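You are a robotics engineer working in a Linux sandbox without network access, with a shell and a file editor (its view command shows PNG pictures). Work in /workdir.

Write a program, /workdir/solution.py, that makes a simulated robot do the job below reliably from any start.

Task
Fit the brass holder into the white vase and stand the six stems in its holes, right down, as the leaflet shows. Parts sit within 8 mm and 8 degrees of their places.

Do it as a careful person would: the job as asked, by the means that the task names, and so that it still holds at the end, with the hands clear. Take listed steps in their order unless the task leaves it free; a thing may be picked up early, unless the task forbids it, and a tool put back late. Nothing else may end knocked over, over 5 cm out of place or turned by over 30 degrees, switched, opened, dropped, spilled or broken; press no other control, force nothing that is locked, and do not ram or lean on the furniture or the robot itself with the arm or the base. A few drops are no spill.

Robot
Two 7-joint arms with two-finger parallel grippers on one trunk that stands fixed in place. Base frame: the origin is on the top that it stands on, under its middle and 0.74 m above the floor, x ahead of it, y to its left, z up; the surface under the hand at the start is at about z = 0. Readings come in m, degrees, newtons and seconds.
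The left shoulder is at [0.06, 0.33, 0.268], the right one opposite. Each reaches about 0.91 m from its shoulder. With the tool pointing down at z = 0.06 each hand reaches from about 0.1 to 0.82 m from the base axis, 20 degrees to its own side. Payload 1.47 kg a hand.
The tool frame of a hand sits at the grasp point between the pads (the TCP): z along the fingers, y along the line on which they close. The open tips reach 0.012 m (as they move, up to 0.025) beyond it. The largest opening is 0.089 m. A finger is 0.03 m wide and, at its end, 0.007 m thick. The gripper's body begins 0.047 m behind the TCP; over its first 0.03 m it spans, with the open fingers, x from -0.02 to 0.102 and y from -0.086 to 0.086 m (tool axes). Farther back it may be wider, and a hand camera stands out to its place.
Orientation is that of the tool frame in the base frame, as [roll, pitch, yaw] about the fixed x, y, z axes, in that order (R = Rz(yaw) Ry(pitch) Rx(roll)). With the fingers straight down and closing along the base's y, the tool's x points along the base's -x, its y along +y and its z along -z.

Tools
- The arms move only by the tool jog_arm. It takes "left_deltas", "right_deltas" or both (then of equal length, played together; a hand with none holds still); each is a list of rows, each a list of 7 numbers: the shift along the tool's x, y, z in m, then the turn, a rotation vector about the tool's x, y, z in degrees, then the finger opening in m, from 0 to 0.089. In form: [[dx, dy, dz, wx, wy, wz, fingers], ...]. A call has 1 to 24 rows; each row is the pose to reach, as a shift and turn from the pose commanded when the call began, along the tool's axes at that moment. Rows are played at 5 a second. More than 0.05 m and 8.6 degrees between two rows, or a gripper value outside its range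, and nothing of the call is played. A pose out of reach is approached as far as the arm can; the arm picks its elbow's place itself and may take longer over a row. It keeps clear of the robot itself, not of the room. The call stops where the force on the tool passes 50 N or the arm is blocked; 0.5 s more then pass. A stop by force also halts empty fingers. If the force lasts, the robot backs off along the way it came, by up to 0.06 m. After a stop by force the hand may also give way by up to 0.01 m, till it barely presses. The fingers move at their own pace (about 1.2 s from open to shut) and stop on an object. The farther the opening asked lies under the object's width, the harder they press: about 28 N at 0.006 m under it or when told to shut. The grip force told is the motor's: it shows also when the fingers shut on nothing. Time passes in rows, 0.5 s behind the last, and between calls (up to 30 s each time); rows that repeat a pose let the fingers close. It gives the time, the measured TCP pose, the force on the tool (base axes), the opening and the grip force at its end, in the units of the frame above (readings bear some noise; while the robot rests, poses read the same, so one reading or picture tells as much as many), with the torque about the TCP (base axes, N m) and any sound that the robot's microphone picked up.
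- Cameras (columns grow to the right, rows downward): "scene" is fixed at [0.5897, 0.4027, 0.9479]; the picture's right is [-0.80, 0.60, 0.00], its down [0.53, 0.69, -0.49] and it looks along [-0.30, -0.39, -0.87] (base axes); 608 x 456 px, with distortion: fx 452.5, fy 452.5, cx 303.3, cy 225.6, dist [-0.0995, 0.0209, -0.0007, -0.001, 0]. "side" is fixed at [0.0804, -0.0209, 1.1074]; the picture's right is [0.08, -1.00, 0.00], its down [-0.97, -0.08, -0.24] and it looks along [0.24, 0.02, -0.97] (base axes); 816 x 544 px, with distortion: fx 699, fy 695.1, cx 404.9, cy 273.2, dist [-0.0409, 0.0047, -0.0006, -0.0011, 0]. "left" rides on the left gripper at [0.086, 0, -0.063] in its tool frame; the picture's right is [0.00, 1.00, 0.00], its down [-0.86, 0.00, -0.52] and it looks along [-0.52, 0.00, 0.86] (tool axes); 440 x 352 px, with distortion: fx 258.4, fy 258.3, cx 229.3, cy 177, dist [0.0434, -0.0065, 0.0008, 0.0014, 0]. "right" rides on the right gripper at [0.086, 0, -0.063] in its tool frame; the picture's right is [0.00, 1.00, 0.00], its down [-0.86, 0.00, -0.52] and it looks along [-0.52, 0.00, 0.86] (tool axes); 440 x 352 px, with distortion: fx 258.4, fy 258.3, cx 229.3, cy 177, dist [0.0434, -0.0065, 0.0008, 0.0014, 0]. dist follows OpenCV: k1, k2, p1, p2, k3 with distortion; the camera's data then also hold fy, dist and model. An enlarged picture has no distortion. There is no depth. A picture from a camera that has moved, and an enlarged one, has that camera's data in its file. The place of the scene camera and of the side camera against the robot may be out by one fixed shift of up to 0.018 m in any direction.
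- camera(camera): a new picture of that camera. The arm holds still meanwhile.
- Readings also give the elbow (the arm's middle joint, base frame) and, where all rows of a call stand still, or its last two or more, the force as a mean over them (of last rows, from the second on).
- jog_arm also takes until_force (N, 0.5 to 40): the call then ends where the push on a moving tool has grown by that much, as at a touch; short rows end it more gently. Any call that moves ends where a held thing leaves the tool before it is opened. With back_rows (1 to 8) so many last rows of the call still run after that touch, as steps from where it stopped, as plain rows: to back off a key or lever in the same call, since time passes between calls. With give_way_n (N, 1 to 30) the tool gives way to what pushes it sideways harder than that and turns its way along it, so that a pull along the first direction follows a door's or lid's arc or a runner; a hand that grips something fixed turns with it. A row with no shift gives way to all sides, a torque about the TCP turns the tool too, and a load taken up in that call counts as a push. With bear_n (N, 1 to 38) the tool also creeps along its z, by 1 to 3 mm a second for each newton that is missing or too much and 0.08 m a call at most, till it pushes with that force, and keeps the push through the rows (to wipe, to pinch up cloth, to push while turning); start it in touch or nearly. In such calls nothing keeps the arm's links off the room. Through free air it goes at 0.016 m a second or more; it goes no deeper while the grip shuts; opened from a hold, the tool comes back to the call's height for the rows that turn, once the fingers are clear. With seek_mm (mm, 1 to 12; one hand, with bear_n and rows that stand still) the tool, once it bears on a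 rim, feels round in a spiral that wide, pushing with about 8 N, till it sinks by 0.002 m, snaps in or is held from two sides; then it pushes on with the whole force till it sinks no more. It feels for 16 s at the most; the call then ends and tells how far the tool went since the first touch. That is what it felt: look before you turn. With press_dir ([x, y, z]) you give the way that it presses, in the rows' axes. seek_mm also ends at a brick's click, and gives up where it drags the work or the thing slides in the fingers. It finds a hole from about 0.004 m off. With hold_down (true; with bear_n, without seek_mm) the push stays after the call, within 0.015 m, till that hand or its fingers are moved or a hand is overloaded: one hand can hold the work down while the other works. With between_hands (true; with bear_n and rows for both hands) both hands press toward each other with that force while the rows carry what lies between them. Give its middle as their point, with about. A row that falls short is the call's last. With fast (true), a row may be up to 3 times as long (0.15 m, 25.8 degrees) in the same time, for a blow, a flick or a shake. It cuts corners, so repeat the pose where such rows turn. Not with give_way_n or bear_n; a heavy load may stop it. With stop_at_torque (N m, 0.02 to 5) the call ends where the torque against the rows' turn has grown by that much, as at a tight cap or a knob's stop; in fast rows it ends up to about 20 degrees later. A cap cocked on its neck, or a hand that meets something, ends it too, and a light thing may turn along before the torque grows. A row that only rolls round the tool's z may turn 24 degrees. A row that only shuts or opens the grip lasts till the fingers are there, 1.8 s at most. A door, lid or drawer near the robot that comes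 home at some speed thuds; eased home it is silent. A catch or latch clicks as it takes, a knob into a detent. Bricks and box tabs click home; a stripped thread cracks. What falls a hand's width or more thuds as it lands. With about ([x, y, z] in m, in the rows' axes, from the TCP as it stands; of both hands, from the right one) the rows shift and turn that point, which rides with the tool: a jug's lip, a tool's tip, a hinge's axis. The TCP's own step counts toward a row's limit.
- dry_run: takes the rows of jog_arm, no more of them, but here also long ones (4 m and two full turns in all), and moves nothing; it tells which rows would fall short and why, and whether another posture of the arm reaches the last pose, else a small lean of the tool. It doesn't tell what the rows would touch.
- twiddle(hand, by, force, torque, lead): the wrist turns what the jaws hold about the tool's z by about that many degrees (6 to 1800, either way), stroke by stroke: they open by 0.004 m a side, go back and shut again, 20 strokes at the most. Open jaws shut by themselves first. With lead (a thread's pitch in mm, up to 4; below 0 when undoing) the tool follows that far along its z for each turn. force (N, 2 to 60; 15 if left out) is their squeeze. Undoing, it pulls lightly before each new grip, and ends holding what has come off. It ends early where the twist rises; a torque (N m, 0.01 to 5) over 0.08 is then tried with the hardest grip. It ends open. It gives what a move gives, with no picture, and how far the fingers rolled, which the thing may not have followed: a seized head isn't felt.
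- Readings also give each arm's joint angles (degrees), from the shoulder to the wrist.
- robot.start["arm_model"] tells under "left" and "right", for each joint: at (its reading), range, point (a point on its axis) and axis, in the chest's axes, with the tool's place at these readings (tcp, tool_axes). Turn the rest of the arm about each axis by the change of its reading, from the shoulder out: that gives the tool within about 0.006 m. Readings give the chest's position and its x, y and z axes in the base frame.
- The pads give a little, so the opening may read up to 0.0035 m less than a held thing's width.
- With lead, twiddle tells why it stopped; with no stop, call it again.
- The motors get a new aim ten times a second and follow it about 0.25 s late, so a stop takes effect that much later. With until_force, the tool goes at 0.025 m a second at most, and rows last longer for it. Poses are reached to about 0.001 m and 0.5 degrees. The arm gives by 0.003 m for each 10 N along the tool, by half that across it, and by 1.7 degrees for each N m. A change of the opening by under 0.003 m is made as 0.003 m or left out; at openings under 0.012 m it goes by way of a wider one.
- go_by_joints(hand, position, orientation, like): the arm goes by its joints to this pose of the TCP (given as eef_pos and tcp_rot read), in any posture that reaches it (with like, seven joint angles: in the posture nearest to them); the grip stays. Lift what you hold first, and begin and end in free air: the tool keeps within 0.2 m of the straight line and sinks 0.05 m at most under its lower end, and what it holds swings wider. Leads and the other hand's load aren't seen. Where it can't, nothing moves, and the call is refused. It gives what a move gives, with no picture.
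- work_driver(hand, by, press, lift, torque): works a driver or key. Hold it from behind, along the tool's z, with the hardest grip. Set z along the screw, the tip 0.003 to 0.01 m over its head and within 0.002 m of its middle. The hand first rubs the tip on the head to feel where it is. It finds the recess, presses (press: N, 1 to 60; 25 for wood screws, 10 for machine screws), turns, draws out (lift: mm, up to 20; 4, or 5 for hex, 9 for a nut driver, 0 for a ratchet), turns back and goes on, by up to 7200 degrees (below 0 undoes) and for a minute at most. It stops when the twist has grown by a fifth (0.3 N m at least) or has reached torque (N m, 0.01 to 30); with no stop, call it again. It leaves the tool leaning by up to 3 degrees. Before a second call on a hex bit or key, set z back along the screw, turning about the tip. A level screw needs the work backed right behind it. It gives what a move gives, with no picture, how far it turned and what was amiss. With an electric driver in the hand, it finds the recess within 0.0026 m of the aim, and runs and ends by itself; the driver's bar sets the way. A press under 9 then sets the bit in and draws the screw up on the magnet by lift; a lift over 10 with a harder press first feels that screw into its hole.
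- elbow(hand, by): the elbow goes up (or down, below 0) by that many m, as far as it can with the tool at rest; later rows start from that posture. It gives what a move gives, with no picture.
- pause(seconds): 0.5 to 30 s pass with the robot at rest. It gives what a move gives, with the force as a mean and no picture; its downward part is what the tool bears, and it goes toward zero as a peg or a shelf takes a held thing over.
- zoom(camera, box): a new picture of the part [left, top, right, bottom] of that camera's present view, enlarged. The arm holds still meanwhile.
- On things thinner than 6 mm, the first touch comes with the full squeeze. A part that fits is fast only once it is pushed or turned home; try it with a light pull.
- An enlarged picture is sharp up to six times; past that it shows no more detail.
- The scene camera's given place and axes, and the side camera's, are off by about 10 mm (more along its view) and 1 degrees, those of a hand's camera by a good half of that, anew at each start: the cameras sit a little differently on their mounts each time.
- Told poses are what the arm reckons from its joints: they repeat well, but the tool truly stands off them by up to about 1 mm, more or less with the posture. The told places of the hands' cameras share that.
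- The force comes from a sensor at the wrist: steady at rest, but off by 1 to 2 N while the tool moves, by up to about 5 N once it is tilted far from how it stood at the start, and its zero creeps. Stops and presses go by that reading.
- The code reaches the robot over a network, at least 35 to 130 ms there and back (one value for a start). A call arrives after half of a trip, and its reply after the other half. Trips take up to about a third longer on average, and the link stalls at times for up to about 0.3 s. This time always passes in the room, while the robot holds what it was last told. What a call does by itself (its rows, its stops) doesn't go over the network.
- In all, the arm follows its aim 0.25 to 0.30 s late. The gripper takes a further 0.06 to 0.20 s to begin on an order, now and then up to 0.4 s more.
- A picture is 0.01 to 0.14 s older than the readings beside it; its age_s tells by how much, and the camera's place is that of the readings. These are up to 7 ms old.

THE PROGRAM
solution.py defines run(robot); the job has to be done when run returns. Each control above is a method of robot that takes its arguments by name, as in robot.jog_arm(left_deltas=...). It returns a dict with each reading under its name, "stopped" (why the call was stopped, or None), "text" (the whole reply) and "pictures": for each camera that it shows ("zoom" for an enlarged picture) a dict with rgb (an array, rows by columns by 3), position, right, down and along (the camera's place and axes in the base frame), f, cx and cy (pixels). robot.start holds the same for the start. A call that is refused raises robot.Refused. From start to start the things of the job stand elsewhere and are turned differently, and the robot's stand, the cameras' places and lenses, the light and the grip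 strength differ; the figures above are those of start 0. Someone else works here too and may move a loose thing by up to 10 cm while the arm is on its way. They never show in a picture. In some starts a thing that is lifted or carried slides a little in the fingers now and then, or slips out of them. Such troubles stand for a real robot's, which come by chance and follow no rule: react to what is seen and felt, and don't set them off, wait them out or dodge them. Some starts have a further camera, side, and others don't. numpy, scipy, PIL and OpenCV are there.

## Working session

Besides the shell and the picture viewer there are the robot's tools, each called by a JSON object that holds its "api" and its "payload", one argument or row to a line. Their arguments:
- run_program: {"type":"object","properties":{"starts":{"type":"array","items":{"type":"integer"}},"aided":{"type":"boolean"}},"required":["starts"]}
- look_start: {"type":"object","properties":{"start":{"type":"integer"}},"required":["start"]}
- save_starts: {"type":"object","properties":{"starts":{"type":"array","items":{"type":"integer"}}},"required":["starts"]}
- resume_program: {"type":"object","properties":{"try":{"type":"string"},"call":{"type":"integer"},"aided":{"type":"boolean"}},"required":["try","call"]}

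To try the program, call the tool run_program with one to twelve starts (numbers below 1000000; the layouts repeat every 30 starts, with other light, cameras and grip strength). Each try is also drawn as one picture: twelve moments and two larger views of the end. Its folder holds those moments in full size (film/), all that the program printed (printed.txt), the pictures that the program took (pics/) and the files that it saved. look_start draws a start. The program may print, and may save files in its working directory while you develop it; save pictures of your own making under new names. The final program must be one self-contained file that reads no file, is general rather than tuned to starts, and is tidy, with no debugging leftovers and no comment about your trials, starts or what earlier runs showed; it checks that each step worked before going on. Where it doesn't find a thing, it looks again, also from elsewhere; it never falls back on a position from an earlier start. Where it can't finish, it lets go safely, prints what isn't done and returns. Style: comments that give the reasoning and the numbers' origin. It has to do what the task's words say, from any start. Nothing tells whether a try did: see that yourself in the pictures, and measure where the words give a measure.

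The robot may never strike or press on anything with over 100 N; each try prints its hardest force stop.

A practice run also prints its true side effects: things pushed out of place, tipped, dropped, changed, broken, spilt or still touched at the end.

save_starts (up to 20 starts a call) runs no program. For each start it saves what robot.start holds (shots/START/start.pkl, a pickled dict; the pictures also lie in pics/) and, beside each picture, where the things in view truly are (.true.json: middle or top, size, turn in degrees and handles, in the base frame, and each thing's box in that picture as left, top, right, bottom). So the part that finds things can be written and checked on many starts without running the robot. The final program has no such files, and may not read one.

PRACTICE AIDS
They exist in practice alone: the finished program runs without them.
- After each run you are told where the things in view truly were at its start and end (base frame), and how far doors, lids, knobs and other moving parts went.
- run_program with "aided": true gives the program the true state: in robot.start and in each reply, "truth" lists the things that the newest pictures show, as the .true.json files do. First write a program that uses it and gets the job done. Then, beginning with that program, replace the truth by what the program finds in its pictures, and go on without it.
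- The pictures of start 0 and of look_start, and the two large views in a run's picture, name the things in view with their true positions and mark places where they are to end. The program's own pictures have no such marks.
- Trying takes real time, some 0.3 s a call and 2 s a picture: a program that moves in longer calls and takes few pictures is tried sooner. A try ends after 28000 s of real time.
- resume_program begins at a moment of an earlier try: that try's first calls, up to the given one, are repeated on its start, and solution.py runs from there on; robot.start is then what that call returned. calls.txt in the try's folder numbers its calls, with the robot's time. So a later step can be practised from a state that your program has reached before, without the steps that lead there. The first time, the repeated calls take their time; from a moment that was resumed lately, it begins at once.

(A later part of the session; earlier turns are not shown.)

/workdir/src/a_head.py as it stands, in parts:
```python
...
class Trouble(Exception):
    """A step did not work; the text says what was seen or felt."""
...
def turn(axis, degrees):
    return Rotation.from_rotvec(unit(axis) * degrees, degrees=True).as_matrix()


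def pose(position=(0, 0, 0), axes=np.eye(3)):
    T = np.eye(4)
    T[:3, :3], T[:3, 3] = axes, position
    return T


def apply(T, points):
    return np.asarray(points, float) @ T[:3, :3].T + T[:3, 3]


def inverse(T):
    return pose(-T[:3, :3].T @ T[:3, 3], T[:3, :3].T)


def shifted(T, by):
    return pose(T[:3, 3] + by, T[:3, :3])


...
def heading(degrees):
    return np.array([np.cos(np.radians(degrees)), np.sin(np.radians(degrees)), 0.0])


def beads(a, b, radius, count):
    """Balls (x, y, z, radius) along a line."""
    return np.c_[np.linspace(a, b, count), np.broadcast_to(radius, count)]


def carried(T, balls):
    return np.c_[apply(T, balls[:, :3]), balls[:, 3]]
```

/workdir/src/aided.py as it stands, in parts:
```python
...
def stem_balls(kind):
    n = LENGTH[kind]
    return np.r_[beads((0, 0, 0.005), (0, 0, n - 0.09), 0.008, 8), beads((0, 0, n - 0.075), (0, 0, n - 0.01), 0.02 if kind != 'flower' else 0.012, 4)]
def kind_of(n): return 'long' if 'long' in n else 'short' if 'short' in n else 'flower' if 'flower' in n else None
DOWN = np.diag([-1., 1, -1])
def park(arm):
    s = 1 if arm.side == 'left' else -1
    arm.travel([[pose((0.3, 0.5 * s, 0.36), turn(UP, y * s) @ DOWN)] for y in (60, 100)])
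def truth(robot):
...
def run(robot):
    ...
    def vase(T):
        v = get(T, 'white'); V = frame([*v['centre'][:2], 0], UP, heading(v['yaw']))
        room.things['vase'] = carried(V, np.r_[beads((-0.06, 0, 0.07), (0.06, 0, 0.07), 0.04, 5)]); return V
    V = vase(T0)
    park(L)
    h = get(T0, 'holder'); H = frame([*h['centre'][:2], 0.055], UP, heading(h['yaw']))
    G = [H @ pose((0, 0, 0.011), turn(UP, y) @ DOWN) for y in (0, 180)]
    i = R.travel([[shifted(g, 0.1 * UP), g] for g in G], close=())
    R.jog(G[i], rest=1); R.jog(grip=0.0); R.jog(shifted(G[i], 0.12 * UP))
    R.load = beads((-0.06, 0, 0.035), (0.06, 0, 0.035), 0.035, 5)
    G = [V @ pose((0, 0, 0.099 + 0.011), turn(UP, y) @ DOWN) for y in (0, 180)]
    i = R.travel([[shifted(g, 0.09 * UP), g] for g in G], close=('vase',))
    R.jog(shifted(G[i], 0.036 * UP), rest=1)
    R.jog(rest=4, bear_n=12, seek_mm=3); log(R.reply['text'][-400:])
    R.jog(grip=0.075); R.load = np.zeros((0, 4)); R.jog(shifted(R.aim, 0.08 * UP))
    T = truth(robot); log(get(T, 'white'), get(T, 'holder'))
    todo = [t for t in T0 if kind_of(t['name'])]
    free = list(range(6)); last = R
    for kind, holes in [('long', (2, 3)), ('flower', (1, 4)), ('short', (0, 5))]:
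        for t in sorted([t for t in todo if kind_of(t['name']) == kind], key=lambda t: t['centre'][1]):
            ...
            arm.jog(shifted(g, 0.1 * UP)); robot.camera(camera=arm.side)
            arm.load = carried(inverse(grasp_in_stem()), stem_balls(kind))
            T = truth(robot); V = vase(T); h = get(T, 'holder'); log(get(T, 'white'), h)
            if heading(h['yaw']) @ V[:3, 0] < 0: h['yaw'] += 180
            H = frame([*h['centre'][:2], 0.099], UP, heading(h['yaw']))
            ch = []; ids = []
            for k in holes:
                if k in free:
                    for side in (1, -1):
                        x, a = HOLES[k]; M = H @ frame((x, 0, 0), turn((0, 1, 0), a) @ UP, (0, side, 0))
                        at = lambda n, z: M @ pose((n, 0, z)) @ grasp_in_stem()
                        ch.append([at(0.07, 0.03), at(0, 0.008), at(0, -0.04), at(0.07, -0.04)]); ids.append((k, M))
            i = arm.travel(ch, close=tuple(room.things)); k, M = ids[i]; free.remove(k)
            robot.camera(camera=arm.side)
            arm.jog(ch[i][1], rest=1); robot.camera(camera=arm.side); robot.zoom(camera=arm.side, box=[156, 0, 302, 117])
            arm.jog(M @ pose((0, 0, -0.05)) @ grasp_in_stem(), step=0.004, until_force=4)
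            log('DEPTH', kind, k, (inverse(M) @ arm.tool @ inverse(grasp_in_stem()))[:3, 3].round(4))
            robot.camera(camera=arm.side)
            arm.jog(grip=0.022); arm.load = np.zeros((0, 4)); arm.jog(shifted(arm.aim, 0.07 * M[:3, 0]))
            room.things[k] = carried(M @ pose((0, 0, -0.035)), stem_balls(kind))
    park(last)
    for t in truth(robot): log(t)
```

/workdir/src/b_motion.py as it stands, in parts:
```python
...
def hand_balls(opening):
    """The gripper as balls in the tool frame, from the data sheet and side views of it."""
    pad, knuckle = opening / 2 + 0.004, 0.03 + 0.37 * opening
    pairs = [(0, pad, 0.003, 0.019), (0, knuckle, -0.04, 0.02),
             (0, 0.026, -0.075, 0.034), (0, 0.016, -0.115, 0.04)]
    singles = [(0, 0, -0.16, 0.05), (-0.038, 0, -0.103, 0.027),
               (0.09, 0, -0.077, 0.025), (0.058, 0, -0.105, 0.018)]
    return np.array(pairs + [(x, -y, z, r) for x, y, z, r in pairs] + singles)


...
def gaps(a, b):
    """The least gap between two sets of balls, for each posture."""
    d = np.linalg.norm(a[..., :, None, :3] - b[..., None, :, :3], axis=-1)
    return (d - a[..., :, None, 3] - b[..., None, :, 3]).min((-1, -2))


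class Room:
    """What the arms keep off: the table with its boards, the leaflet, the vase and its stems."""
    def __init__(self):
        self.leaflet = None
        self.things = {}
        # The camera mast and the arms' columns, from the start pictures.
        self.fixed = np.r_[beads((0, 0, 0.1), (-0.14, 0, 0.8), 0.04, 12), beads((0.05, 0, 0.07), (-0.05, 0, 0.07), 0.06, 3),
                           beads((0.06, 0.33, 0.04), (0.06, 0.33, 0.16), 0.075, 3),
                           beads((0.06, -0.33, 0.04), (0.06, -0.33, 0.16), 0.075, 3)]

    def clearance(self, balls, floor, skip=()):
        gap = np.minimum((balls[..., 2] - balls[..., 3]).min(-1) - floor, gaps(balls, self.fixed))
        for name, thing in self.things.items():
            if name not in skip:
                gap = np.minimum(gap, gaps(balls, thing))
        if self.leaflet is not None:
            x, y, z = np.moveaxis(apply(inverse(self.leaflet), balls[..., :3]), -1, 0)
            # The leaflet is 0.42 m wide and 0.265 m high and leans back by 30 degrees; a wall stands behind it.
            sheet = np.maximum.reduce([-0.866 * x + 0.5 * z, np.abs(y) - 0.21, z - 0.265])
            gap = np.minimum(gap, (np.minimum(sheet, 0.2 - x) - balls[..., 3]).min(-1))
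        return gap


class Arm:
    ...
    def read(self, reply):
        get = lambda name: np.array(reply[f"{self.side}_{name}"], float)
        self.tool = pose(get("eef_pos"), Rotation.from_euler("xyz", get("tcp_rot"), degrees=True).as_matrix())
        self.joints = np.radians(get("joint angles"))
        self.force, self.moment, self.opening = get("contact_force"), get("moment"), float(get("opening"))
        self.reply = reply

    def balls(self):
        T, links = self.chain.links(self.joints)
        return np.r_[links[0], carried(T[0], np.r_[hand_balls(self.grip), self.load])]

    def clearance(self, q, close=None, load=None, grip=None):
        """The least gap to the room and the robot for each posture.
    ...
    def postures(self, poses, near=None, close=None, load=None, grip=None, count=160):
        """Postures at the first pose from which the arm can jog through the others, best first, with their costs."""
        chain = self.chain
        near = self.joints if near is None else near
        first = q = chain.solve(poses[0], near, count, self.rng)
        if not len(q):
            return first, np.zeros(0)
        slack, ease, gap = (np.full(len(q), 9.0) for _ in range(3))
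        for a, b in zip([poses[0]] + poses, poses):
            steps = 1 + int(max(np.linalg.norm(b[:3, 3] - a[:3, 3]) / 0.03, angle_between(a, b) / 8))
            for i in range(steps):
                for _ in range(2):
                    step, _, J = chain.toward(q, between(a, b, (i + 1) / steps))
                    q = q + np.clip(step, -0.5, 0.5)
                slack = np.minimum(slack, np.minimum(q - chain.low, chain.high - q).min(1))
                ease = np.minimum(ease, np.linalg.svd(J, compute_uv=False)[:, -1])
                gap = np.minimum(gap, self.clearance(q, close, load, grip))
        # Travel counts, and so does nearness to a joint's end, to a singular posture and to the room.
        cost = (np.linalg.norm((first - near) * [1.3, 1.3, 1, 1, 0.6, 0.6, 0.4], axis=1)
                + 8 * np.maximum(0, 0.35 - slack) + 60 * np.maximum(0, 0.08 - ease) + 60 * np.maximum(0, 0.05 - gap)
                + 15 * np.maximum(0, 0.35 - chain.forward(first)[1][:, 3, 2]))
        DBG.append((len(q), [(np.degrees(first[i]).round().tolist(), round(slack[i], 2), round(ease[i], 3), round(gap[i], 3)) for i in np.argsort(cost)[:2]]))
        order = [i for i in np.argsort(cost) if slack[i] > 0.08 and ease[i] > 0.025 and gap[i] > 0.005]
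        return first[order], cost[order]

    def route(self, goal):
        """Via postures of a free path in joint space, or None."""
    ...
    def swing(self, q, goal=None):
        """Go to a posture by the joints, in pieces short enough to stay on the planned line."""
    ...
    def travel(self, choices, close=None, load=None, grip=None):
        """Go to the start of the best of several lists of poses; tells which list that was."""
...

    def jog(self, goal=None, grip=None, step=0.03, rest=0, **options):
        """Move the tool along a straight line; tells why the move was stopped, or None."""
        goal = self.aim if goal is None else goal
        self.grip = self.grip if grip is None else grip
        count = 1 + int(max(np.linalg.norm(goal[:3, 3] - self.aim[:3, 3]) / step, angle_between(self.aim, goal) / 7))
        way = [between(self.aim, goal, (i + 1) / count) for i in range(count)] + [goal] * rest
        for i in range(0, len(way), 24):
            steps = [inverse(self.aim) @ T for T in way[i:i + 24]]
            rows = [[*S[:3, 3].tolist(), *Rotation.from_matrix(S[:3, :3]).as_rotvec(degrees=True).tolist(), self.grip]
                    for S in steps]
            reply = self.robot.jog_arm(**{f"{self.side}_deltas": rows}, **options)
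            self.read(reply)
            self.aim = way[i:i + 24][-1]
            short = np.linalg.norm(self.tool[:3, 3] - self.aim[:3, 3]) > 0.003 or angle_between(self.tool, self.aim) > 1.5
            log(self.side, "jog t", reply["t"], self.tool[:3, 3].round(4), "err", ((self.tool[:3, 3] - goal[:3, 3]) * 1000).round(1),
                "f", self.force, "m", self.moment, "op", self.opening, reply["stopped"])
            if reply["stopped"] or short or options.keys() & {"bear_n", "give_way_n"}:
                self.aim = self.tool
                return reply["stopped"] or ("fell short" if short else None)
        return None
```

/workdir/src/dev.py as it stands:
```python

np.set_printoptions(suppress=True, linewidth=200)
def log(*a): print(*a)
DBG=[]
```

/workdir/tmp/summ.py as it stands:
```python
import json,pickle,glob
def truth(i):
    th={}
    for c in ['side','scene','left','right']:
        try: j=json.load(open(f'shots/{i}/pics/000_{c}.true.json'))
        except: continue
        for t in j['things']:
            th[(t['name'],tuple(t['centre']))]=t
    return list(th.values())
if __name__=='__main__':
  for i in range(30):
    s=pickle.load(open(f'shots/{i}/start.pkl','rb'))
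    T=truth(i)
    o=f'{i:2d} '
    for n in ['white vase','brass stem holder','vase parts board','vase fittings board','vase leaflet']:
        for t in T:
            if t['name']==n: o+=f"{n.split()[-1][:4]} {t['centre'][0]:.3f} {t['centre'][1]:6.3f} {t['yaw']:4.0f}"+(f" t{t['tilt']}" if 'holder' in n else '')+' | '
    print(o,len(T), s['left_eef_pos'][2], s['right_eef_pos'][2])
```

```bash
cd /workdir; python3 - <<'E'
s=open('/workdir/src/b_motion.py').read()
s=s.replace("round(gap[i], 3)) for i in np.argsort(cost)[:2]]))","round(gap[i], 3), why(self, [first[i], q[i]], close, load, grip)) for i in np.argsort(cost)[:1]]))")
open('/workdir/src/b_motion.py','w').write(s)
E
cat >> src/dev.py <<'E'
def why(arm, qs, close, load, grip):
    out = []
    for j, q in enumerate(qs):
        T, links = arm.chain.links(q); links = links[0]
        hand = carried(T[0], np.r_[hand_balls(arm.grip if grip is None else grip), arm.load if load is None else load])
        for pre, B in (('L', links), ('H', hand)):
            for i, b in enumerate(B):
                if pre == 'L' and i < 2: continue
                b = b[None]
                for n, t in list(arm.room.things.items()) + [('fixed', arm.room.fixed), ('other', arm.other.balls())] + ([('self', links[:7] - [0, 0, 0, 0.02])] if pre == 'H' else []):
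                    if pre == 'H' and close is not None and n in close: continue
                    out.append((round(float(gaps(b, t)), 3), j, pre + str(i), n))
                r = Room(); r.leaflet = arm.room.leaflet; r.fixed = np.array([[9, 9, 9, 0.]])
                out.append((round(float(r.clearance(b, -1 if pre == 'H' and close is not None else 0.055)), 3), j, pre + str(i), 'leaf/floor'))
    return sorted(out, key=lambda o: o[0])[:4]
E
export OMP_NUM_THREADS=1 OPENBLAS_NUM_THREADS=1; python3 tmp/mock.py 0 2 7 9 10 11 12 15 25 26 27 | cut -c1-250
```

```text
    (89, [([107.0, 4.0, -33.0, 128.0, -70.0, 48.0, -89.0], (0.84), (0.085), (-0.008), [(-0.008, 0, 'L9', 'other'), (0.001, 0, 'L8', 'other'), (0.009, 0, 'L7', 'other'), (0.023, 0, 'L10', 'other')])])
0 the left arm has no free way 19 2 l0:0.9 r1:1.4 r1:1.6 r0:2.9 r2:1.2* r1:2.2* l0:1.4 l0:2.5* l0:2.5* l2:1.5* l0:1.7*
    (24, [([17.0, 49.0, 12.0, 65.0, 48.0, 80.0, 109.0], (1.1), (0.067), (-0.001), [(-0.001, 1, 'L9', 'leaf/floor'), (0.008, 0, 'L9', 'leaf/floor'), (0.01, 0, 'L10', 'leaf/floor'), (0.013, 1, 'L10', 'leaf/floor')])])
2 the left arm has no free way 31 4 l0:1.1 r1:1.4 r1:1.6 r0:1.2 r3:1.9 r1:2.1* l0:1.9 l1:2.6 l0:2.5* l1:1.9 l0:2.8* l1:3.3* l1:2.4 r0:2.3 r3:2.0* r1:2.3* l0:2.0
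    (38, [([120.0, 24.0, -33.0, 104.0, -41.0, 72.0, -87.0], (0.97), (0.109), (-0.039), [(-0.034, 1, 'L9', 'other'), (-0.029, 0, 'L10', 'other'), (-0.026, 0, 'H8', 'other'), (-0.025, 1, 'L10', 'other')])])
7 the left arm has no free way 16 2 l0:0.9 r0:1.5 r1:1.3 r0:1.8 r1:1.9* r1:2.6 l0:1.6 l1:4.7* l0:2.3 l3:1.7 l0:3.0*
    (62, [([117.0, 25.0, -42.0, 111.0, -58.0, 45.0, -106.0], (1.0), (0.09), (-0.117), [(-0.117, 0, 'L9', 'other'), (-0.088, 0, 'L7', 'other'), (-0.083, 0, 'L6', 'other'), (-0.08, 0, 'L8', 'other')])])
9 the left arm has no free way 32 4 l0:1.0 r0:1.2 r1:1.4 r0:1.4 r0:1.2* r1:1.9* l0:1.8 l0:1.5* l0:1.1* l2:1.1* l0:1.5* l0:2.4* l1:2.2* r0:1.1 r2:2.6* r1:2.2* l0:2.2
    (64, [([-28.0, 51.0, 84.0, 129.0, -37.0, 14.0, 144.0], (0.47), (0.086), (-0.016), [(-0.016, 0, 'H23', 'other'), (-0.005, 0, 'H22', 'other'), (0.008, 0, 'H21', 'other'), (0.023, 0, 'H20', 'other')])])
10 the left arm has no free way 10 1 l0:1.1 r1:1.2 r0:1.3 r0:3.9* r0:1.0 r0:1.3 l0:2.1
    (97, [([78.0, 63.0, 16.0, 35.0, -31.0, 139.0, 20.0], (0.66), (0.025), (-0.055), [(-0.055, 1, 'L8', 'other'), (-0.047, 0, 'L8', 'other'), (-0.047, 0, 'L9', 'other'), (-0.045, 0, 'L10', 'other')])])
    (14, [([45.0, -49.0, 64.0, 162.0, 151.0, -11.0, 49.0], (0.22), (0.072), (-0.05), [(0.003, 0, 'L8', 'fixed'), (0.017, 1, 'L8', 'fixed'), (0.044, 0, 'L7', 'fixed'), (0.044, 1, 'L7', 'fixed')])])
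11 the left arm has no free way 37 4 l0:0.9 r1:1.3 r1:1.2 r0:2.5 r0:1.9 r1:2.0 l0:1.3 l1:6.6* l0:3.6* l1:2.6* l0:2.5* l0:9.1* l1:3.2* r0:1.2 r0:2.3* r1:2.6 l0:2.4
    (35, [([156.0, -68.0, -102.0, 76.0, -13.0, 81.0, 115.0], (0.27), (0.081), (-0.002), [(-0.002, 1, 'L9', 'leaf/floor'), (0.011, 0, 'L9', 'leaf/floor'), (0.014, 1, 'L10', 'leaf/floor'), (0.021, 1, 'L8', 'leaf/floor')])])
12 the left arm has no free way 18 2 l0:0.9 r0:1.3 r1:1.6 r0:1.9 r0:2.3* r1:2.9 l0:1.4 l1:1.7* l0:1.9* l3:1.7* l0:1.8
    (101, [([118.0, 17.0, -40.0, 112.0, -44.0, 65.0, -73.0], (1.0), (0.106), (-0.006), [(-0.006, 1, 'L9', 'other'), (0.018, 0, 'L9', 'other'), (0.018, 1, 'L10', 'other'), (0.021, 1, 'L3', 'fixed')])])
15 the left arm has no free way 9 1 l0:0.9 r0:1.6 r0:1.5 r0:2.2 r1:4.8* r1:1.8* l0:2.1
    (69, [([38.0, 63.0, 52.0, 46.0, -27.0, 140.0, 61.0], (0.66), (0.046), (-0.059), [(-0.057, 1, 'L2', 3), (-0.05, 0, 'L2', 2), (-0.044, 0, 'L2', 3), (-0.037, 0, 'L6', 'other')])])
    (95, [([128.0, -30.0, -19.0, 160.0, -66.0, 81.0, -86.0], (0.22), (0.099), (-0.027), [(-0.024, 0, 'L9', 'fixed'), (-0.014, 0, 'L10', 'fixed'), (0.003, 0, 'H8', 'fixed'), (0.005, 0, 'L8', 'fixed')])])
    (73, [([41.0, 48.0, -36.0, 67.0, 22.0, 130.0, -45.0], (0.83), (0.08), (-0.036), [(-0.036, 1, 'L9', 'leaf/floor'), (-0.016, 0, 'L9', 'leaf/floor'), (-0.005, 1, 'L10', 'leaf/floor'), (0.001, 1, 'L2', 3)])])
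    (14, [([58.0, -71.0, -63.0, 157.0, 157.0, -33.0, -4.0], (0.25), (0.095), (-0.01), [(0.025, 1, 'H8', 'self'), (0.046, 1, 'H10', 'fixed'), (0.047, 0, 'H8', 'self'), (0.051, 1, 'L10', 'fixed')])])
25 the right arm has no free way 24 3 l0:0.8 r0:2.9 r0:1.7 r0:2.9 r2:3.6 r1:1.8 l0:1.1 l0:2.1 l0:1.7 l0:1.4 l0:2.1 l0:6.8 l0:2.6* r0:2.8
    (86, [([99.0, -41.0, -91.0, 132.0, -23.0, 90.0, -143.0], (0.56), (0.101), (-0.005), [(-0.005, 1, 'H1', 'vase'), (0.008, 1, 'H2', 'vase'), (0.025, 1, 'H0', 'vase'), (0.035, 1, 'H3', 'vase')])])
26 the right arm has no free way 4 1 l0:1.0 r0:1.0 r0:1.1*
    (22, [([42.0, 52.0, -39.0, 61.0, 72.0, 109.0, 79.0], (1.12), (0.069), (-0.005), [(-0.005, 1, 'L9', 'leaf/floor'), (0.009, 0, 'L9', 'leaf/floor'), (0.013, 1, 'L10', 'leaf/floor'), (0.023, 1, 'H8', 'leaf/floor')])])
27 the left arm has no free way 19 2 l0:0.9 r0:1.0 r0:1.1 r0:1.8 r3:3.4* r1:2.1 l0:1.7 l0:1.9 l0:1.6 l0:1.6* l0:2.0
```

```bash
cd /workdir; python3 - <<'E'
s=open('src/b_motion.py').read()
a=s.index('    pad, knuckle ='); b=s.index('    singles')
s=s[:a]+'''    half = opening / 2
    pairs = [(x, half + 0.005, z, 0.009) for x in (-0.008, 0.008) for z in (0.015, -0.004)]
    pairs += [(0, half + 0.011, -0.025, 0.016), (0, 0.038 + 0.75 * half, -0.045, 0.016),
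              (0, 0.026, -0.074, 0.034), (0, 0.016, -0.115, 0.04)]
'''+s[b:]
s=s.replace('''        self.leaflet = None
        self.things = {}
''','''        self.leaflet = None
        self.boxes, self.stems = {}, {}
''')
s=s.replace('''        for name, thing in self.things.items():
            if name not in skip:
                gap = np.minimum(gap, gaps(balls, thing))
''','''        for name, stem in self.stems.items():
            if name not in skip:
                gap = np.minimum(gap, gaps(balls, stem))
        for name, (T, size) in self.boxes.items():
            if name not in skip:
                out = np.abs(apply(inverse(T), balls[..., :3])) - np.array(size) / 2
                gap = np.minimum(gap, (np.linalg.norm(np.maximum(out, 0), axis=-1) - balls[..., 3]).min(-1))
''')
s=s.replace('''    def jog(self, goal''','''    def park(self):
        """Stand with the hand up and turned away, out of the other arm's way."""
        q = np.radians([-45, -25, 0, 120, 0, 85, np.clip(np.degrees(self.joints[6]), -120, 120)])
        path = self.route(q) if np.abs(q - self.joints).max() > 0.1 else []
        if path is None:
            raise Trouble(f"the {self.side} arm has no free way back")
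        for via in path:
            self.swing(via)

    def jog(self, goal''')
open('src/b_motion.py','w').write(s)
s=open('src/dev.py').read()
s=s.replace("list(arm.room.things.items())","list(arm.room.stems.items())").replace("r.leaflet = arm.room.leaflet;","r.leaflet = arm.room.leaflet; r.boxes = {k: v for k, v in arm.room.boxes.items() if not (pre == 'H' and close and k in close)};")
open('src/dev.py','w').write(s)
s=open('src/aided.py').read()
s=s.replace("""    s = 1 if arm.side == 'left' else -1
    arm.travel([[pose((0.3, 0.5 * s, 0.36), turn(UP, y * s) @ DOWN)] for y in (60, 100)])""","    arm.park()")
s=s.replace("room.things['vase'] = carried(V, np.r_[beads((-0.06, 0, 0.07), (0.06, 0, 0.07), 0.04, 5)])","room.boxes['vase'] = (shifted(V, 0.05 * UP), (0.168, 0.056, 0.1))")
s=s.replace("room.things[k]","room.stems[k]").replace("close=tuple(room.things)","close=('vase',)")
s=s.replace("for side in (1, -1):","for side in (90, -90, 70, 110, -70, -110, 45, 135, -45, -135):").replace("(0, side, 0))","turn((0, 1, 0), a) @ heading(side))")
s=s.replace("0.008, 8), beads","0.004, 10), beads").replace("0.02 if kind","0.019 if kind")
open('src/aided.py','w').write(s)
E
export OMP_NUM_THREADS=1 OPENBLAS_NUM_THREADS=1; (python3 tmp/mock.py $(seq 0 14) > tmp/a.txt 2>&1 &  python3 tmp/mock.py $(seq 15 29) > tmp/b.txt 2>&1; wait); cat tmp/a.txt tmp/b.txt | cut -c1-220
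```

```text
    (69, [([-71.0, 52.0, 111.0, 154.0, -115.0, 38.0, -72.0], (0.47), (0.087), (0.01), [(0.057, 1, 'H8', 3), (0.06, 0, 'H8', 3), (0.062, 0, 'H30', 3), (0.062, 1, 'H0', 3)])])
    (122, [([-74.0, 74.0, 94.0, 154.0, -122.0, 28.0, -107.0], (0.48), (0.079), (0.01), [(0.068, 1, 'H8', 3), (0.07, 1, 'H20', 3), (0.071, 1, 'H21', 3), (0.072, 1, 'H0', 3)])])
    (92, [([-59.0, 42.0, 118.0, 147.0, -95.0, 56.0, -59.0], (0.6), (0.095), (-0.001), [(0.044, 0, 'H8', 3), (0.045, 0, 'H30', 3), (0.045, 1, 'H32', 3), (0.045, 1, 'H33', 3)])])
    (40, [([-109.0, 12.0, 128.0, 148.0, 93.0, 43.0, 59.0], (0.58), (0.084), (0.01), [(0.076, 1, 'H20', 3), (0.077, 1, 'H8', 3), (0.077, 1, 'H21', 3), (0.079, 1, 'H22', 3)])])
    (111, [([-83.0, 6.0, 144.0, 129.0, -52.0, 50.0, -60.0], (0.54), (0.082), (-0.024), [(0.02, 1, 'H33', 3), (0.021, 0, 'H30', 3), (0.021, 1, 'H32', 3), (0.022, 0, 'H8', 3)])])
    (25, [([3.0, 77.0, 54.0, 29.0, 6.0, 119.0, 54.0], (0.55), (0.01), (-0.087), [(-0.087, 1, 'L9', 'leaf/floor'), (-0.084, 1, 'L8', 'leaf/floor'), (-0.076, 1, 'L10', 'leaf/floor'), (-0.066, 0, 'L9', 'leaf/floor')])])
0 the left arm has no free way back 22 9 r1:1.4 r1:1.6 r0:2.2 r13:1.2* l0:2.6* l3:4.0* l0:1.7* l0:3.8* l0:1.9* l0:4.0*
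1 ok 44 12 r1:1.5 r1:1.4 r0:2.9 r17:1.1* l0:2.4* l3:4.2* l0:1.3* l3:3.7* l0:1.9* l0:5.0 r0:2.7* r0:4.4* l0:2.8* l0:5.6*
    (27, [([5.0, 53.0, 35.0, 66.0, 31.0, 74.0, 115.0], (0.99), (0.065), (-0.001), [(-0.001, 1, 'L9', 'leaf/floor'), (0.008, 0, 'L9', 'leaf/floor'), (0.01, 0, 'L10', 'leaf/floor'), (0.013, 1, 'L10', 'leaf/floor')])])
    (23, [([-3.0, 38.0, 43.0, 90.0, 27.0, 51.0, 132.0], (0.67), (0.086), (0.001), [(0.038, 1, 'H30', 1), (0.04, 1, 'H31', 1), (0.042, 0, 'H8', 1), (0.042, 1, 'H32', 1)])])
    (73, [([-21.0, 58.0, 84.0, 99.0, -49.0, 48.0, -155.0], (0.34), (0.1), (-0.017), [(0.02, 0, 'H8', 1), (0.02, 1, 'H30', 1), (0.02, 1, 'H31', 1), (0.02, 1, 'H32', 1)])])
2 the left arm has no free way 35 12 r1:1.4 r1:1.6 r0:1.2 r8:1.2* l0:2.4 l1:4.5 l0:1.6 l1:4.3 l0:3.3* l4:3.9* r0:2.8* r11:4.5* l0:1.3
3 ok 37 13 r1:1.1 r0:1.3 r0:1.7 r17:2.0 l0:2.5* l9:3.9* l0:1.7* l0:4.2* l0:2.1 l0:5.0 r0:2.5 r11:3.4 l0:2.9* l0:3.9
4 ok 37 15 r1:1.4 r1:1.4 r0:1.8 r6:1.7 l0:2.6* l2:3.9* l0:2.2* l11:4.0* l0:2.2 l1:6.4* r0:2.4 r3:3.7* l0:2.9* l1:3.8*
5 ok 36 12 r0:1.3 r1:1.3 r0:1.8 r8:1.5 l0:2.5* l8:4.8* l0:1.4* l1:4.1* l0:2.7* l1:4.9* r0:2.4 r0:3.3 l0:2.5* l1:6.5*
6 ok 39 13 r1:1.5 r0:1.2 r0:1.4 r17:1.4 l0:2.5 l7:4.1* l0:1.4* l3:4.1* l0:1.9* l0:5.0 r0:2.9* r14:4.4* l0:2.5 l0:4.9*
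    (104, [([-67.0, -23.0, 155.0, 103.0, -44.0, 74.0, -85.0], (0.35), (0.113), (-0.091), [(-0.091, 0, 'L9', 'other'), (-0.056, 0, 'L8', 'other'), (-0.048, 0, 'L10', 'other'), (-0.034, 1, 'L9', 'other')])])
    (107, [([-66.0, -5.0, 151.0, 122.0, -54.0, 57.0, -95.0], (0.41), (0.101), (-0.008), [(-0.008, 0, 'L9', 'other'), (0.012, 0, 'L10', 'other'), (0.018, 1, 'L7', 'fixed'), (0.022, 1, 'L8', 'fixed')])])
    (92, [([-53.0, -55.0, 123.0, 78.0, -12.0, 85.0, -93.0], (0.88), (0.083), (-0.127), [(-0.127, 0, 'L8', 'other'), (-0.127, 1, 'L9', 'other'), (-0.105, 0, 'L10', 'other'), (-0.099, 0, 'L9', 'other')])])
    (116, [([-24.0, 37.0, 110.0, 134.0, -80.0, 63.0, -108.0], (0.7), (0.095), (-0.024), [(0.02, 1, 'H33', 2), (0.021, 0, 'H30', 2), (0.021, 1, 'H32', 2), (0.022, 0, 'H0', 2)])])
    (43, [([-109.0, -33.0, 140.0, 83.0, 51.0, 96.0, 73.0], (0.57), (0.089), (-0.024), [(0.02, 1, 'H33', 2), (0.021, 0, 'H30', 2), (0.021, 1, 'H32', 2), (0.022, 0, 'H8', 2)])])
7 the left arm has no free way 18 8 r0:1.5 r1:1.3 r0:1.8 r9:1.4* l0:2.4* l2:3.9* l0:1.8* l18:3.8* l0:2.2
8 ok 43 12 r1:1.7 r0:1.4 r0:2.1 r8:1.2* l0:2.5 l8:4.4* l0:1.7* l18:4.0* l0:3.0 l1:4.6 r0:2.4 r11:4.3* l0:2.6 l1:4.4
9 ok 39 13 r0:1.2 r1:1.4 r0:1.4 r13:1.1* l0:3.4* l0:3.8* l0:1.1* l10:3.5* l0:1.5* l0:4.5* r0:2.8* r5:3.9* l0:1.9 l6:4.3*
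10 ok 44 12 r1:1.2 r0:1.3* r0:3.4* r0:1.0 l0:1.6 l8:4.6* l0:1.6* l14:3.8* l0:2.1* l1:5.1 r0:3.3* r0:4.4* l0:2.3 l1:5.0*
    (97, [([73.0, 66.0, 36.0, 32.0, -44.0, 144.0, 25.0], (0.6), (0.021), (-0.058), [(-0.058, 0, 'L8', 'other'), (-0.047, 0, 'L7', 'other'), (-0.047, 0, 'L9', 'other'), (-0.046, 1, 'L8', 'other')])])
    (16, [([40.0, -52.0, 49.0, 160.0, -168.0, -10.0, -8.0], (0.1), (0.072), (-0.019), [(0.018, 0, 'L8', 'fixed'), (0.038, 1, 'L8', 'fixed'), (0.047, 1, 'L9', 'fixed'), (0.049, 0, 'L7', 'fixed')])])
    (104, [([-76.0, -65.0, 145.0, 46.0, -10.0, 130.0, -12.0], (0.52), (0.043), (-0.16), [(-0.16, 1, 'L8', 'other'), (-0.137, 0, 'L9', 'other'), (-0.13, 0, 'L8', 'other'), (-0.125, 0, 'L7', 'other')])])
    (85, [([64.0, 50.0, 24.0, 51.0, -21.0, 129.0, 40.0], (0.86), (0.052), (0.001), [(0.022, 0, 'L8', 'other'), (0.035, 0, 'L7', 'other'), (0.035, 0, 'L10', 'other'), (0.036, 0, 'H16', 'other')])])
    (44, [([-58.0, 35.0, 168.0, 172.0, -89.0, 68.0, -79.0], (0.1), (0.078), (-0.025), [(0.007, 1, 'H14', 'fixed'), (0.011, 0, 'H15', 'fixed'), (0.013, 1, 'H13', 'fixed'), (0.019, 0, 'H16', 'fixed')])])
    (26, [([73.0, -37.0, 10.0, 157.0, 151.0, -16.0, -0.0], (0.27), (0.04), (0.001), [(0.038, 1, 'H30', 4), (0.04, 1, 'H31', 4), (0.042, 0, 'H0', 4), (0.042, 1, 'H32', 4)])])
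    (78, [([-50.0, -68.0, 124.0, 70.0, -8.0, 113.0, -36.0], (0.79), (0.081), (-0.096), [(-0.091, 0, 'L9', 'other'), (-0.083, 0, 'L10', 'other'), (-0.083, 1, 'L9', 'fixed'), (-0.081, 1, 'L8', 'other')])])
    (71, [([-74.0, -44.0, 118.0, 75.0, 28.0, 114.0, 25.0], (0.96), (0.081), (-0.017), [(-0.003, 1, 'L2', 'fixed'), (0.003, 0, 'L2', 'fixed'), (0.006, 0, 'L3', 'fixed'), (0.017, 1, 'L3', 'fixed')])])
    (97, [([-13.0, 2.0, 133.0, 153.0, -74.0, 84.0, -51.0], (0.44), (0.079), (-0.067), [(-0.052, 0, 'H16', 'fixed'), (-0.043, 0, 'H15', 'fixed'), (-0.04, 1, 'H16', 'fixed'), (-0.037, 1, 'L8', 'fixed')])])
    (59, [([-5.0, -72.0, 47.0, 158.0, 77.0, 80.0, 57.0], (0.35), (0.114), (-0.017), [(0.02, 0, 'H0', 4), (0.02, 1, 'H30', 4), (0.02, 1, 'H31', 4), (0.02, 1, 'H32', 4)])])
11 the left arm has no free way 34 13 r1:1.3 r1:1.2 r0:2.5 r17:1.8 l0:2.8* l9:4.2* l0:2.6* l9:3.9* l0:2.2* l0:9.8* r0:2.1 r0:3.7 l0:2.0
    (31, [([-134.0, -49.0, 131.0, 71.0, 75.0, 111.0, 74.0], (0.71), (0.083), (-0.002), [(-0.002, 1, 'L9', 'leaf/floor'), (0.011, 0, 'L9', 'leaf/floor'), (0.014, 1, 'L10', 'leaf/floor'), (0.024, 1, 'H16', 'leaf/floor')])]
    (107, [([-102.0, -66.0, 134.0, 32.0, -2.0, 109.0, -97.0], (0.61), (0.016), (-0.001), [(0.013, 1, 'L2', 'fixed'), (0.044, 0, 'H0', 2), (0.045, 0, 'H30', 2), (0.045, 1, 'L3', 'fixed')])])
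    (41, [([-118.0, -29.0, 128.0, 99.0, 67.0, 86.0, 83.0], (0.73), (0.098), (-0.001), [(0.044, 0, 'H8', 2), (0.045, 0, 'H30', 2), (0.045, 1, 'H32', 2), (0.045, 1, 'H33', 2)])])
    (98, [([-84.0, -30.0, 138.0, 91.0, -20.0, 70.0, -101.0], (0.63), (0.093), (-0.024), [(0.02, 1, 'H33', 2), (0.021, 0, 'H30', 2), (0.021, 1, 'H32', 2), (0.022, 0, 'H0', 2)])])
    (55, [([-53.0, 35.0, 91.0, 126.0, -7.0, 31.0, 151.0], (0.37), (0.104), (-0.024), [(0.02, 1, 'H33', 2), (0.021, 0, 'H30', 2), (0.021, 1, 'H32', 2), (0.022, 0, 'H8', 2)])])
12 the left arm has no free way 23 7 r0:1.3 r1:1.6 r0:1.9 r17:1.6* l0:3.0* l1:4.2 l0:2.0* l11:4.1* l0:2.6*
13 ok 39 12 r0:1.5 r0:1.4 r0:1.3 r13:1.3* l0:2.0 l3:4.4* l0:1.3* l10:3.5* l0:1.4* l0:4.2* r0:2.8* r1:4.5* l0:1.4 l2:4.2
14 ok 39 11 r0:1.7 r0:1.6 r0:2.2 r17:1.6* l0:2.6 l1:3.3* l0:2.8 l14:4.3* l0:1.7* l1:4.7 r0:2.0 r0:3.7 l0:3.0 l1:5.5*
    (91, [([-73.0, -34.0, 148.0, 89.0, -35.0, 77.0, -90.0], (0.46), (0.099), (-0.07), [(-0.07, 1, 'L9', 'other'), (-0.062, 0, 'L8', 'other'), (-0.057, 0, 'L9', 'other'), (-0.034, 0, 'L7', 'other')])])
    (105, [([-85.0, -58.0, 154.0, 52.0, -30.0, 102.0, -85.0], (0.34), (0.051), (-0.107), [(-0.107, 1, 'L8', 'other'), (-0.091, 1, 'L9', 'other'), (-0.085, 0, 'L7', 'other'), (-0.084, 0, 'L8', 'other')])])
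    (112, [([-70.0, -15.0, 146.0, 111.0, -45.0, 59.0, -97.0], (0.5), (0.102), (-0.015), [(-0.015, 0, 'L9', 'other'), (0.013, 1, 'L9', 'other'), (0.022, 0, 'L8', 'other'), (0.025, 0, 'L10', 'other')])])
    (37, [([-114.0, -36.0, 137.0, 80.0, 56.0, 95.0, 77.0], (0.62), (0.087), (-0.024), [(0.02, 1, 'H33', 3), (0.021, 0, 'H30', 3), (0.021, 1, 'H32', 3), (0.022, 0, 'H8', 3)])])
    (107, [([-19.0, 31.0, 99.0, 125.0, -77.0, 62.0, -105.0], (0.84), (0.082), (-0.024), [(0.02, 1, 'H33', 3), (0.021, 0, 'H30', 3), (0.021, 1, 'H32', 3), (0.022, 0, 'H0', 3)])])
15 the left arm has no free way 18 9 r0:1.6 r0:1.5 r0:2.1 r19:1.3 l0:2.6* l1:3.8* l0:1.7* l7:3.8* l0:2.0
16 ok 38 14 r1:1.3 r0:1.3 r0:1.6 r17:1.4 l0:2.0 l0:4.4 l0:2.4* l12:4.0* l0:2.3* l7:4.6* r0:2.6 r11:3.5 l0:1.5 l0:6.8*
17 ok 40 14 r1:1.5 r1:1.4 r0:2.1* r18:1.0 l0:1.9 l0:4.0 l0:1.5* l10:4.0* l0:2.8* l0:4.3* r0:2.4 r11:3.2 l0:1.2 l0:5.5*
    (99, [([109.0, 8.0, -22.0, 122.0, -62.0, 57.0, -87.0], (0.92), (0.104), (-0.01), [(-0.009, 0, 'L9', 'other'), (0.011, 0, 'L10', 'other'), (0.011, 1, 'L7', 'fixed'), (0.012, 0, 'L7', 'fixed')])])
    (103, [([107.0, 24.0, -16.0, 103.0, -54.0, 75.0, -77.0], (1.19), (0.118), (-0.074), [(-0.074, 0, 'L9', 'other'), (-0.06, 0, 'L8', 'other'), (-0.044, 0, 'L10', 'other'), (-0.039, 0, 'H16', 'other')])])
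    (100, [([66.0, -5.0, 11.0, 135.0, -66.0, 36.0, -105.0], (0.73), (0.08), (-0.001), [(0.044, 0, 'H0', 3), (0.045, 0, 'H30', 3), (0.045, 1, 'H32', 3), (0.045, 1, 'H33', 3)])])
    (62, [([49.0, 54.0, -9.0, 39.0, 37.0, 113.0, 74.0], (0.73), (0.03), (-0.024), [(0.02, 1, 'H33', 3), (0.021, 0, 'H30', 3), (0.021, 1, 'H32', 3), (0.022, 0, 'H8', 3)])])
    (92, [([100.0, 50.0, -12.0, 67.0, -46.0, 100.0, -70.0], (1.19), (0.077), (-0.142), [(-0.142, 0, 'L10', 'other'), (-0.135, 1, 'L9', 'other'), (-0.131, 0, 'L8', 'other'), (-0.127, 0, 'L9', 'other')])])
    (95, [([148.0, -48.0, -72.0, 137.0, -87.0, 52.0, -132.0], (0.16), (0.099), (-0.024), [(0.02, 1, 'H33', 3), (0.021, 0, 'H30', 3), (0.021, 1, 'H32', 3), (0.022, 0, 'H0', 3)])])
18 the left arm has no free way 20 8 r1:1.3 r0:1.4 r0:2.8 r15:1.4* l0:2.5 l7:4.7* l0:1.9* l9:4.3* l0:3.2
19 ok 40 13 r1:0.9 r1:1.0 r0:1.1 r8:1.4* l0:1.8 l1:4.3 l0:2.3* l1:4.1* l0:2.5* l4:3.9* r0:3.0* r3:4.4* l0:1.4 l1:5.0*
    (42, [([-6.0, 62.0, 72.0, 74.0, -11.0, 71.0, 123.0], (0.86), (0.077), (-0.001), [(0.044, 0, 'H8', 3), (0.045, 0, 'H30', 3), (0.045, 1, 'H32', 3), (0.045, 1, 'H33', 3)])])
    (45, [([-100.0, -25.0, 132.0, 100.0, 63.0, 64.0, 102.0], (0.64), (0.1), (-0.024), [(0.02, 1, 'H33', 3), (0.021, 0, 'H30', 3), (0.021, 1, 'H32', 3), (0.022, 0, 'H8', 3)])])
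    (105, [([-85.0, -34.0, 149.0, 82.0, -23.0, 66.0, -108.0], (0.46), (0.086), (-0.024), [(0.02, 1, 'L9', 'other'), (0.02, 1, 'H33', 3), (0.021, 0, 'H30', 3), (0.021, 1, 'H32', 3)])])
20 the left arm has no free way 19 7 r1:1.2 r0:1.1 r0:1.1 r17:1.8 l0:1.9 l3:4.0 l0:1.4* l0:3.7 l0:2.9*
21 ok 42 12 r1:1.5 r1:1.8 r0:3.9 r13:1.2* l0:2.9 l3:4.0* l0:1.5* l3:3.8* l0:3.0* l0:3.8* r0:2.8* r1:3.9* l0:1.4 l6:4.3*
22 ok 37 14 r1:1.4 r1:1.3 r0:2.3 r8:1.7 l0:2.4* l4:4.2 l0:1.6* l11:3.8* l0:2.0 l1:6.8 r0:2.7* r7:4.2* l0:2.7 l1:3.8*
23 ok 35 12 r1:1.4 r1:1.3 r0:1.8* r11:1.1 l0:2.8 l0:4.4 l0:1.6 l10:4.2* l0:3.1* l0:4.8* r0:2.4 r11:3.7 l0:2.6* l0:4.1*
24 ok 43 12 r1:0.9 r1:1.4* r0:0.7 r8:1.4 l0:2.3 l8:3.8* l0:1.5* l18:3.8* l0:1.9* l1:4.7 r0:2.9* r11:4.6* l0:2.5 l1:4.7
25 ok 40 15 r0:2.9 r0:1.7 r0:3.0 r17:2.0 l0:2.8* l3:4.3 l0:2.2 l3:3.9 l0:2.0 l0:6.5* r0:2.9* r18:4.2* l0:2.8* l0:3.8
    (106, [([-83.0, -61.0, 151.0, 42.0, -23.0, 102.0, -94.0], (0.4), (0.033), (-0.118), [(-0.118, 1, 'L8', 'other'), (-0.115, 0, 'L8', 'other'), (-0.113, 0, 'L7', 'other'), (-0.113, 1, 'L9', 'other')])])
    (55, [([19.0, 61.0, 52.0, 49.0, 1.0, 96.0, 103.0], (0.9), (0.042), (-0.001), [(0.044, 0, 'H8', 3), (0.045, 0, 'H30', 3), (0.045, 1, 'H32', 3), (0.045, 1, 'H33', 3)])])
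    (98, [([-75.0, -33.0, 152.0, 85.0, -32.0, 74.0, -97.0], (0.39), (0.094), (-0.079), [(-0.079, 0, 'L9', 'other'), (-0.075, 0, 'L8', 'other'), (-0.071, 1, 'L9', 'other'), (-0.055, 1, 'L10', 'other')])])
    (34, [([-108.0, -27.0, 142.0, 92.0, 56.0, 79.0, 89.0], (0.5), (0.097), (-0.024), [(0.02, 1, 'H33', 3), (0.021, 0, 'H30', 3), (0.021, 1, 'H32', 3), (0.022, 0, 'H8', 3)])])
    (116, [([-75.0, -12.0, 151.0, 112.0, -40.0, 49.0, -111.0], (0.43), (0.094), (-0.024), [(0.002, 0, 'L9', 'other'), (0.013, 1, 'L9', 'other'), (0.02, 1, 'H33', 3), (0.021, 0, 'H30', 3)])])
26 the left arm has no free way 21 8 r0:1.0 r0:1.1* r0:4.3* r16:1.6* l0:2.5* l9:4.1* l0:2.0* l3:3.7 l0:2.2
    (102, [([-126.0, -70.0, 100.0, 61.0, 108.0, 130.0, 79.0], (0.74), (0.072), (-0.005), [(-0.005, 1, 'L9', 'leaf/floor'), (0.009, 0, 'L9', 'leaf/floor'), (0.013, 1, 'L10', 'leaf/floor'), (0.023, 1, 'H16', 'leaf/floor')]
    (94, [([-109.0, -42.0, 115.0, 92.0, 79.0, 97.0, 83.0], (0.97), (0.098), (-0.001), [(0.044, 0, 'H8', 3), (0.045, 0, 'H30', 3), (0.045, 1, 'H32', 3), (0.045, 1, 'H33', 3)])])
    (117, [([-77.0, -27.0, 100.0, 114.0, 73.0, 65.0, 102.0], (1.02), (0.085), (-0.024), [(0.02, 1, 'H33', 3), (0.021, 0, 'H30', 3), (0.021, 1, 'H32', 3), (0.022, 0, 'H8', 3)])])
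    (26, [([-73.0, -43.0, 122.0, 84.0, -3.0, 69.0, -113.0], (0.89), (0.084), (-0.024), [(-0.014, 1, 'L2', 'fixed'), (-0.012, 1, 'L3', 'fixed'), (0.0, 0, 'L2', 'fixed'), (0.005, 0, 'L3', 'fixed')])])
27 the left arm has no free way 19 7 r0:1.0 r0:1.1 r0:1.8 r18:1.7* l0:2.4* l9:3.9 l0:1.8* l0:4.0 l0:2.1*
28 ok 42 13 r0:1.6 r1:1.3 r0:1.6 r8:1.5 l0:2.6* l1:4.1 l0:2.0 l11:4.3* l0:2.4* l1:4.9 r0:2.6* r3:4.3* l0:4.0* l1:5.8*
29 ok 37 12 r1:0.8 r1:1.2* r0:2.1* r8:1.1* l0:2.3 l8:4.2* l0:1.7* l14:4.0* l0:3.6 l1:4.5* r0:2.8* r10:4.6* l0:1.1 l5:4.4
```

```bash
cd /workdir; cat src/a_head.py src/b_motion.py src/dev.py src/aided.py | sed 's/why(self, \[first\[i\], q\[i\]\], close, load, grip)/0/; s/for side in (90, -90, 70, 110, -70, -110, 45, 135, -45, -135)/for side in (90, -90)/' > solution.py
```

```text
(no output)
```

{"api": "run_program", "payload": {
  "starts": [1],
  "aided": true
}}

```text
start 1: the program crashed; ended at 159 s after 113 calls; force stops 0; side effects: fv stem5 is still touched; picture: runs/008_start1/film.png
truly, at the start (base frame, m): white vase middle [0.436, -0.191, 0.043], turned -1.0 degrees; brass stem holder middle [0.333, -0.547, 0.032], turned 30.0 degrees; yellow drumstick flower middle [0.283, 0.337, 0.036], turned -77.0 degrees; long eucalyptus sprig middle [0.329, 0.28, 0.036], turned -77.0 degrees; short eucalyptus sprig middle [0.315, 0.195, 0.036], turned -77.0 degrees; yellow drumstick flower middle [0.33, 0.132, 0.036], turned -77.0 degrees; long eucalyptus sprig middle [0.358, -0.319, 0.036], turned -97.0 degrees; short eucalyptus sprig middle [0.315, -0.399, 0.036], turned -97.0 degrees; vase leaflet middle [0.644, -0.128, 0.133], turned -90.0 degrees; vase parts board middle [0.337, 0.246, 0.02], turned -77.0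 degrees; vase fittings board middle [0.346, -0.418, 0.02], turned -97.0 degrees
truly, at the end (base frame, m): white vase middle [0.432, -0.192, 0.043], turned -2.0 degrees; brass stem holder middle [0.433, -0.192, 0.076], turned -2.0 degrees; yellow drumstick flower middle [0.372, -0.189, 0.156], turned 175.0 degrees; long eucalyptus sprig middle [0.46, -0.192, 0.193], turned -180.0 degrees; short eucalyptus sprig middle [0.315, 0.195, 0.036], turned -77.0 degrees; yellow drumstick flower middle [0.494, -0.193, 0.156], turned 176.0 degrees; long eucalyptus sprig middle [0.405, -0.191, 0.193], turned -167.0 degrees; short eucalyptus sprig middle [0.316, -0.399, 0.136], turned -97.0 degrees; vase fittings board middle [0.346, -0.418, 0.02], turned -97.0 degrees; vase leaflet middle [0.644, -0.128, 0.133], turned -90.0 degrees
swing t 144.4 [-49. -27.  51. 128.  59.  64.  37.] dq [ 3.2  1.2 -2.2  0.4 -1.1 -1.6  0.7] None
left swing t 146.5 [-45. -25.   0. 120.   0.  85.  37.] dq [ 0.9 -0.1 -0.7  0.  -0.2  0.   0.1] None
right jog t 148.6 [ 0.3057 -0.5758  0.356 ] err [ 0.1  0.3 -0.3] f [0.  0.  0.1] m [ 0.    0.   -0.01] op 0.0299 None
right travel choice 0 cost 2.65 legs 2
right swing t 151.2 [ -71.   14.   59.  125.  -12.  106. -121.] dq [ 2.  -1.2 -2.3  0.2  0.5 -0.4 -1.1] None
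right swing t 152.7 [ -96.   43.   90.  132.  -31.   96. -151.] dq [-0.2  1.   0.4  0.1 -0.6  0.4  0.8] None
right jog t 154.3 [ 0.3053 -0.3975  0.0453] err [-0.5  0.4  0.1] f [-0.1 -0.4  0.1] m [ 0.05 -0.03 -0.02] op 0.0299 None
right jog t 156.0 [ 0.3053 -0.3977  0.0453] err [-0.5  0.2  0.1] f [ 0.3 -0.9  0. ] m [ 0.08  0.04 -0.06] op 0.0043 None
right jog t 157.6 [ 0.3053 -0.3977  0.1452] err [-0.5  0.2  0. ] f [-0.1 -0.3 -0.3] m [ 0.04  0.   -0.01] op 0.0043 None
{'name': 'white vase', 'centre': [0.432, -0.192, 0.043], 'size': [0.168, 0.056, 0.085], 'yaw': -2.0, 'tilt': 0, 'foot_top_z': [0.0, 0.085]} {'name': 'brass stem holder', 'centre': [0.433, -0.192, 0.076], 'size': [0.166, 0.052, 0.046], 'yaw': -2.0, 'tilt': 0, 'foot_top_z': [0.053, 0.099]}
right travel choice 0 cost 4.44 legs 2
Traceback (most recent call last):
  File "solution.py", line 272, in swing
    reply = self.robot.go_by_joints(
Refused: it found no way there; nothing moved

During handling of the above exception, another exception occurred:

Traceback (most recent call last):
  File "solution.py", line 415, in run
    i = arm.travel(ch, close=('vase',)); k, M = ids[i]; free.remove(k)
  File "solution.py", line 296, in travel
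    self.swing(via)
    ~~~~~~~~~~^^^^^
  File "solution.py", line 276, in swing
    raise Trouble(f"the {self.side} arm refused a move: {why}")
<run_path>.Trouble: the right arm refused a move: it found no way there; nothing moved
```

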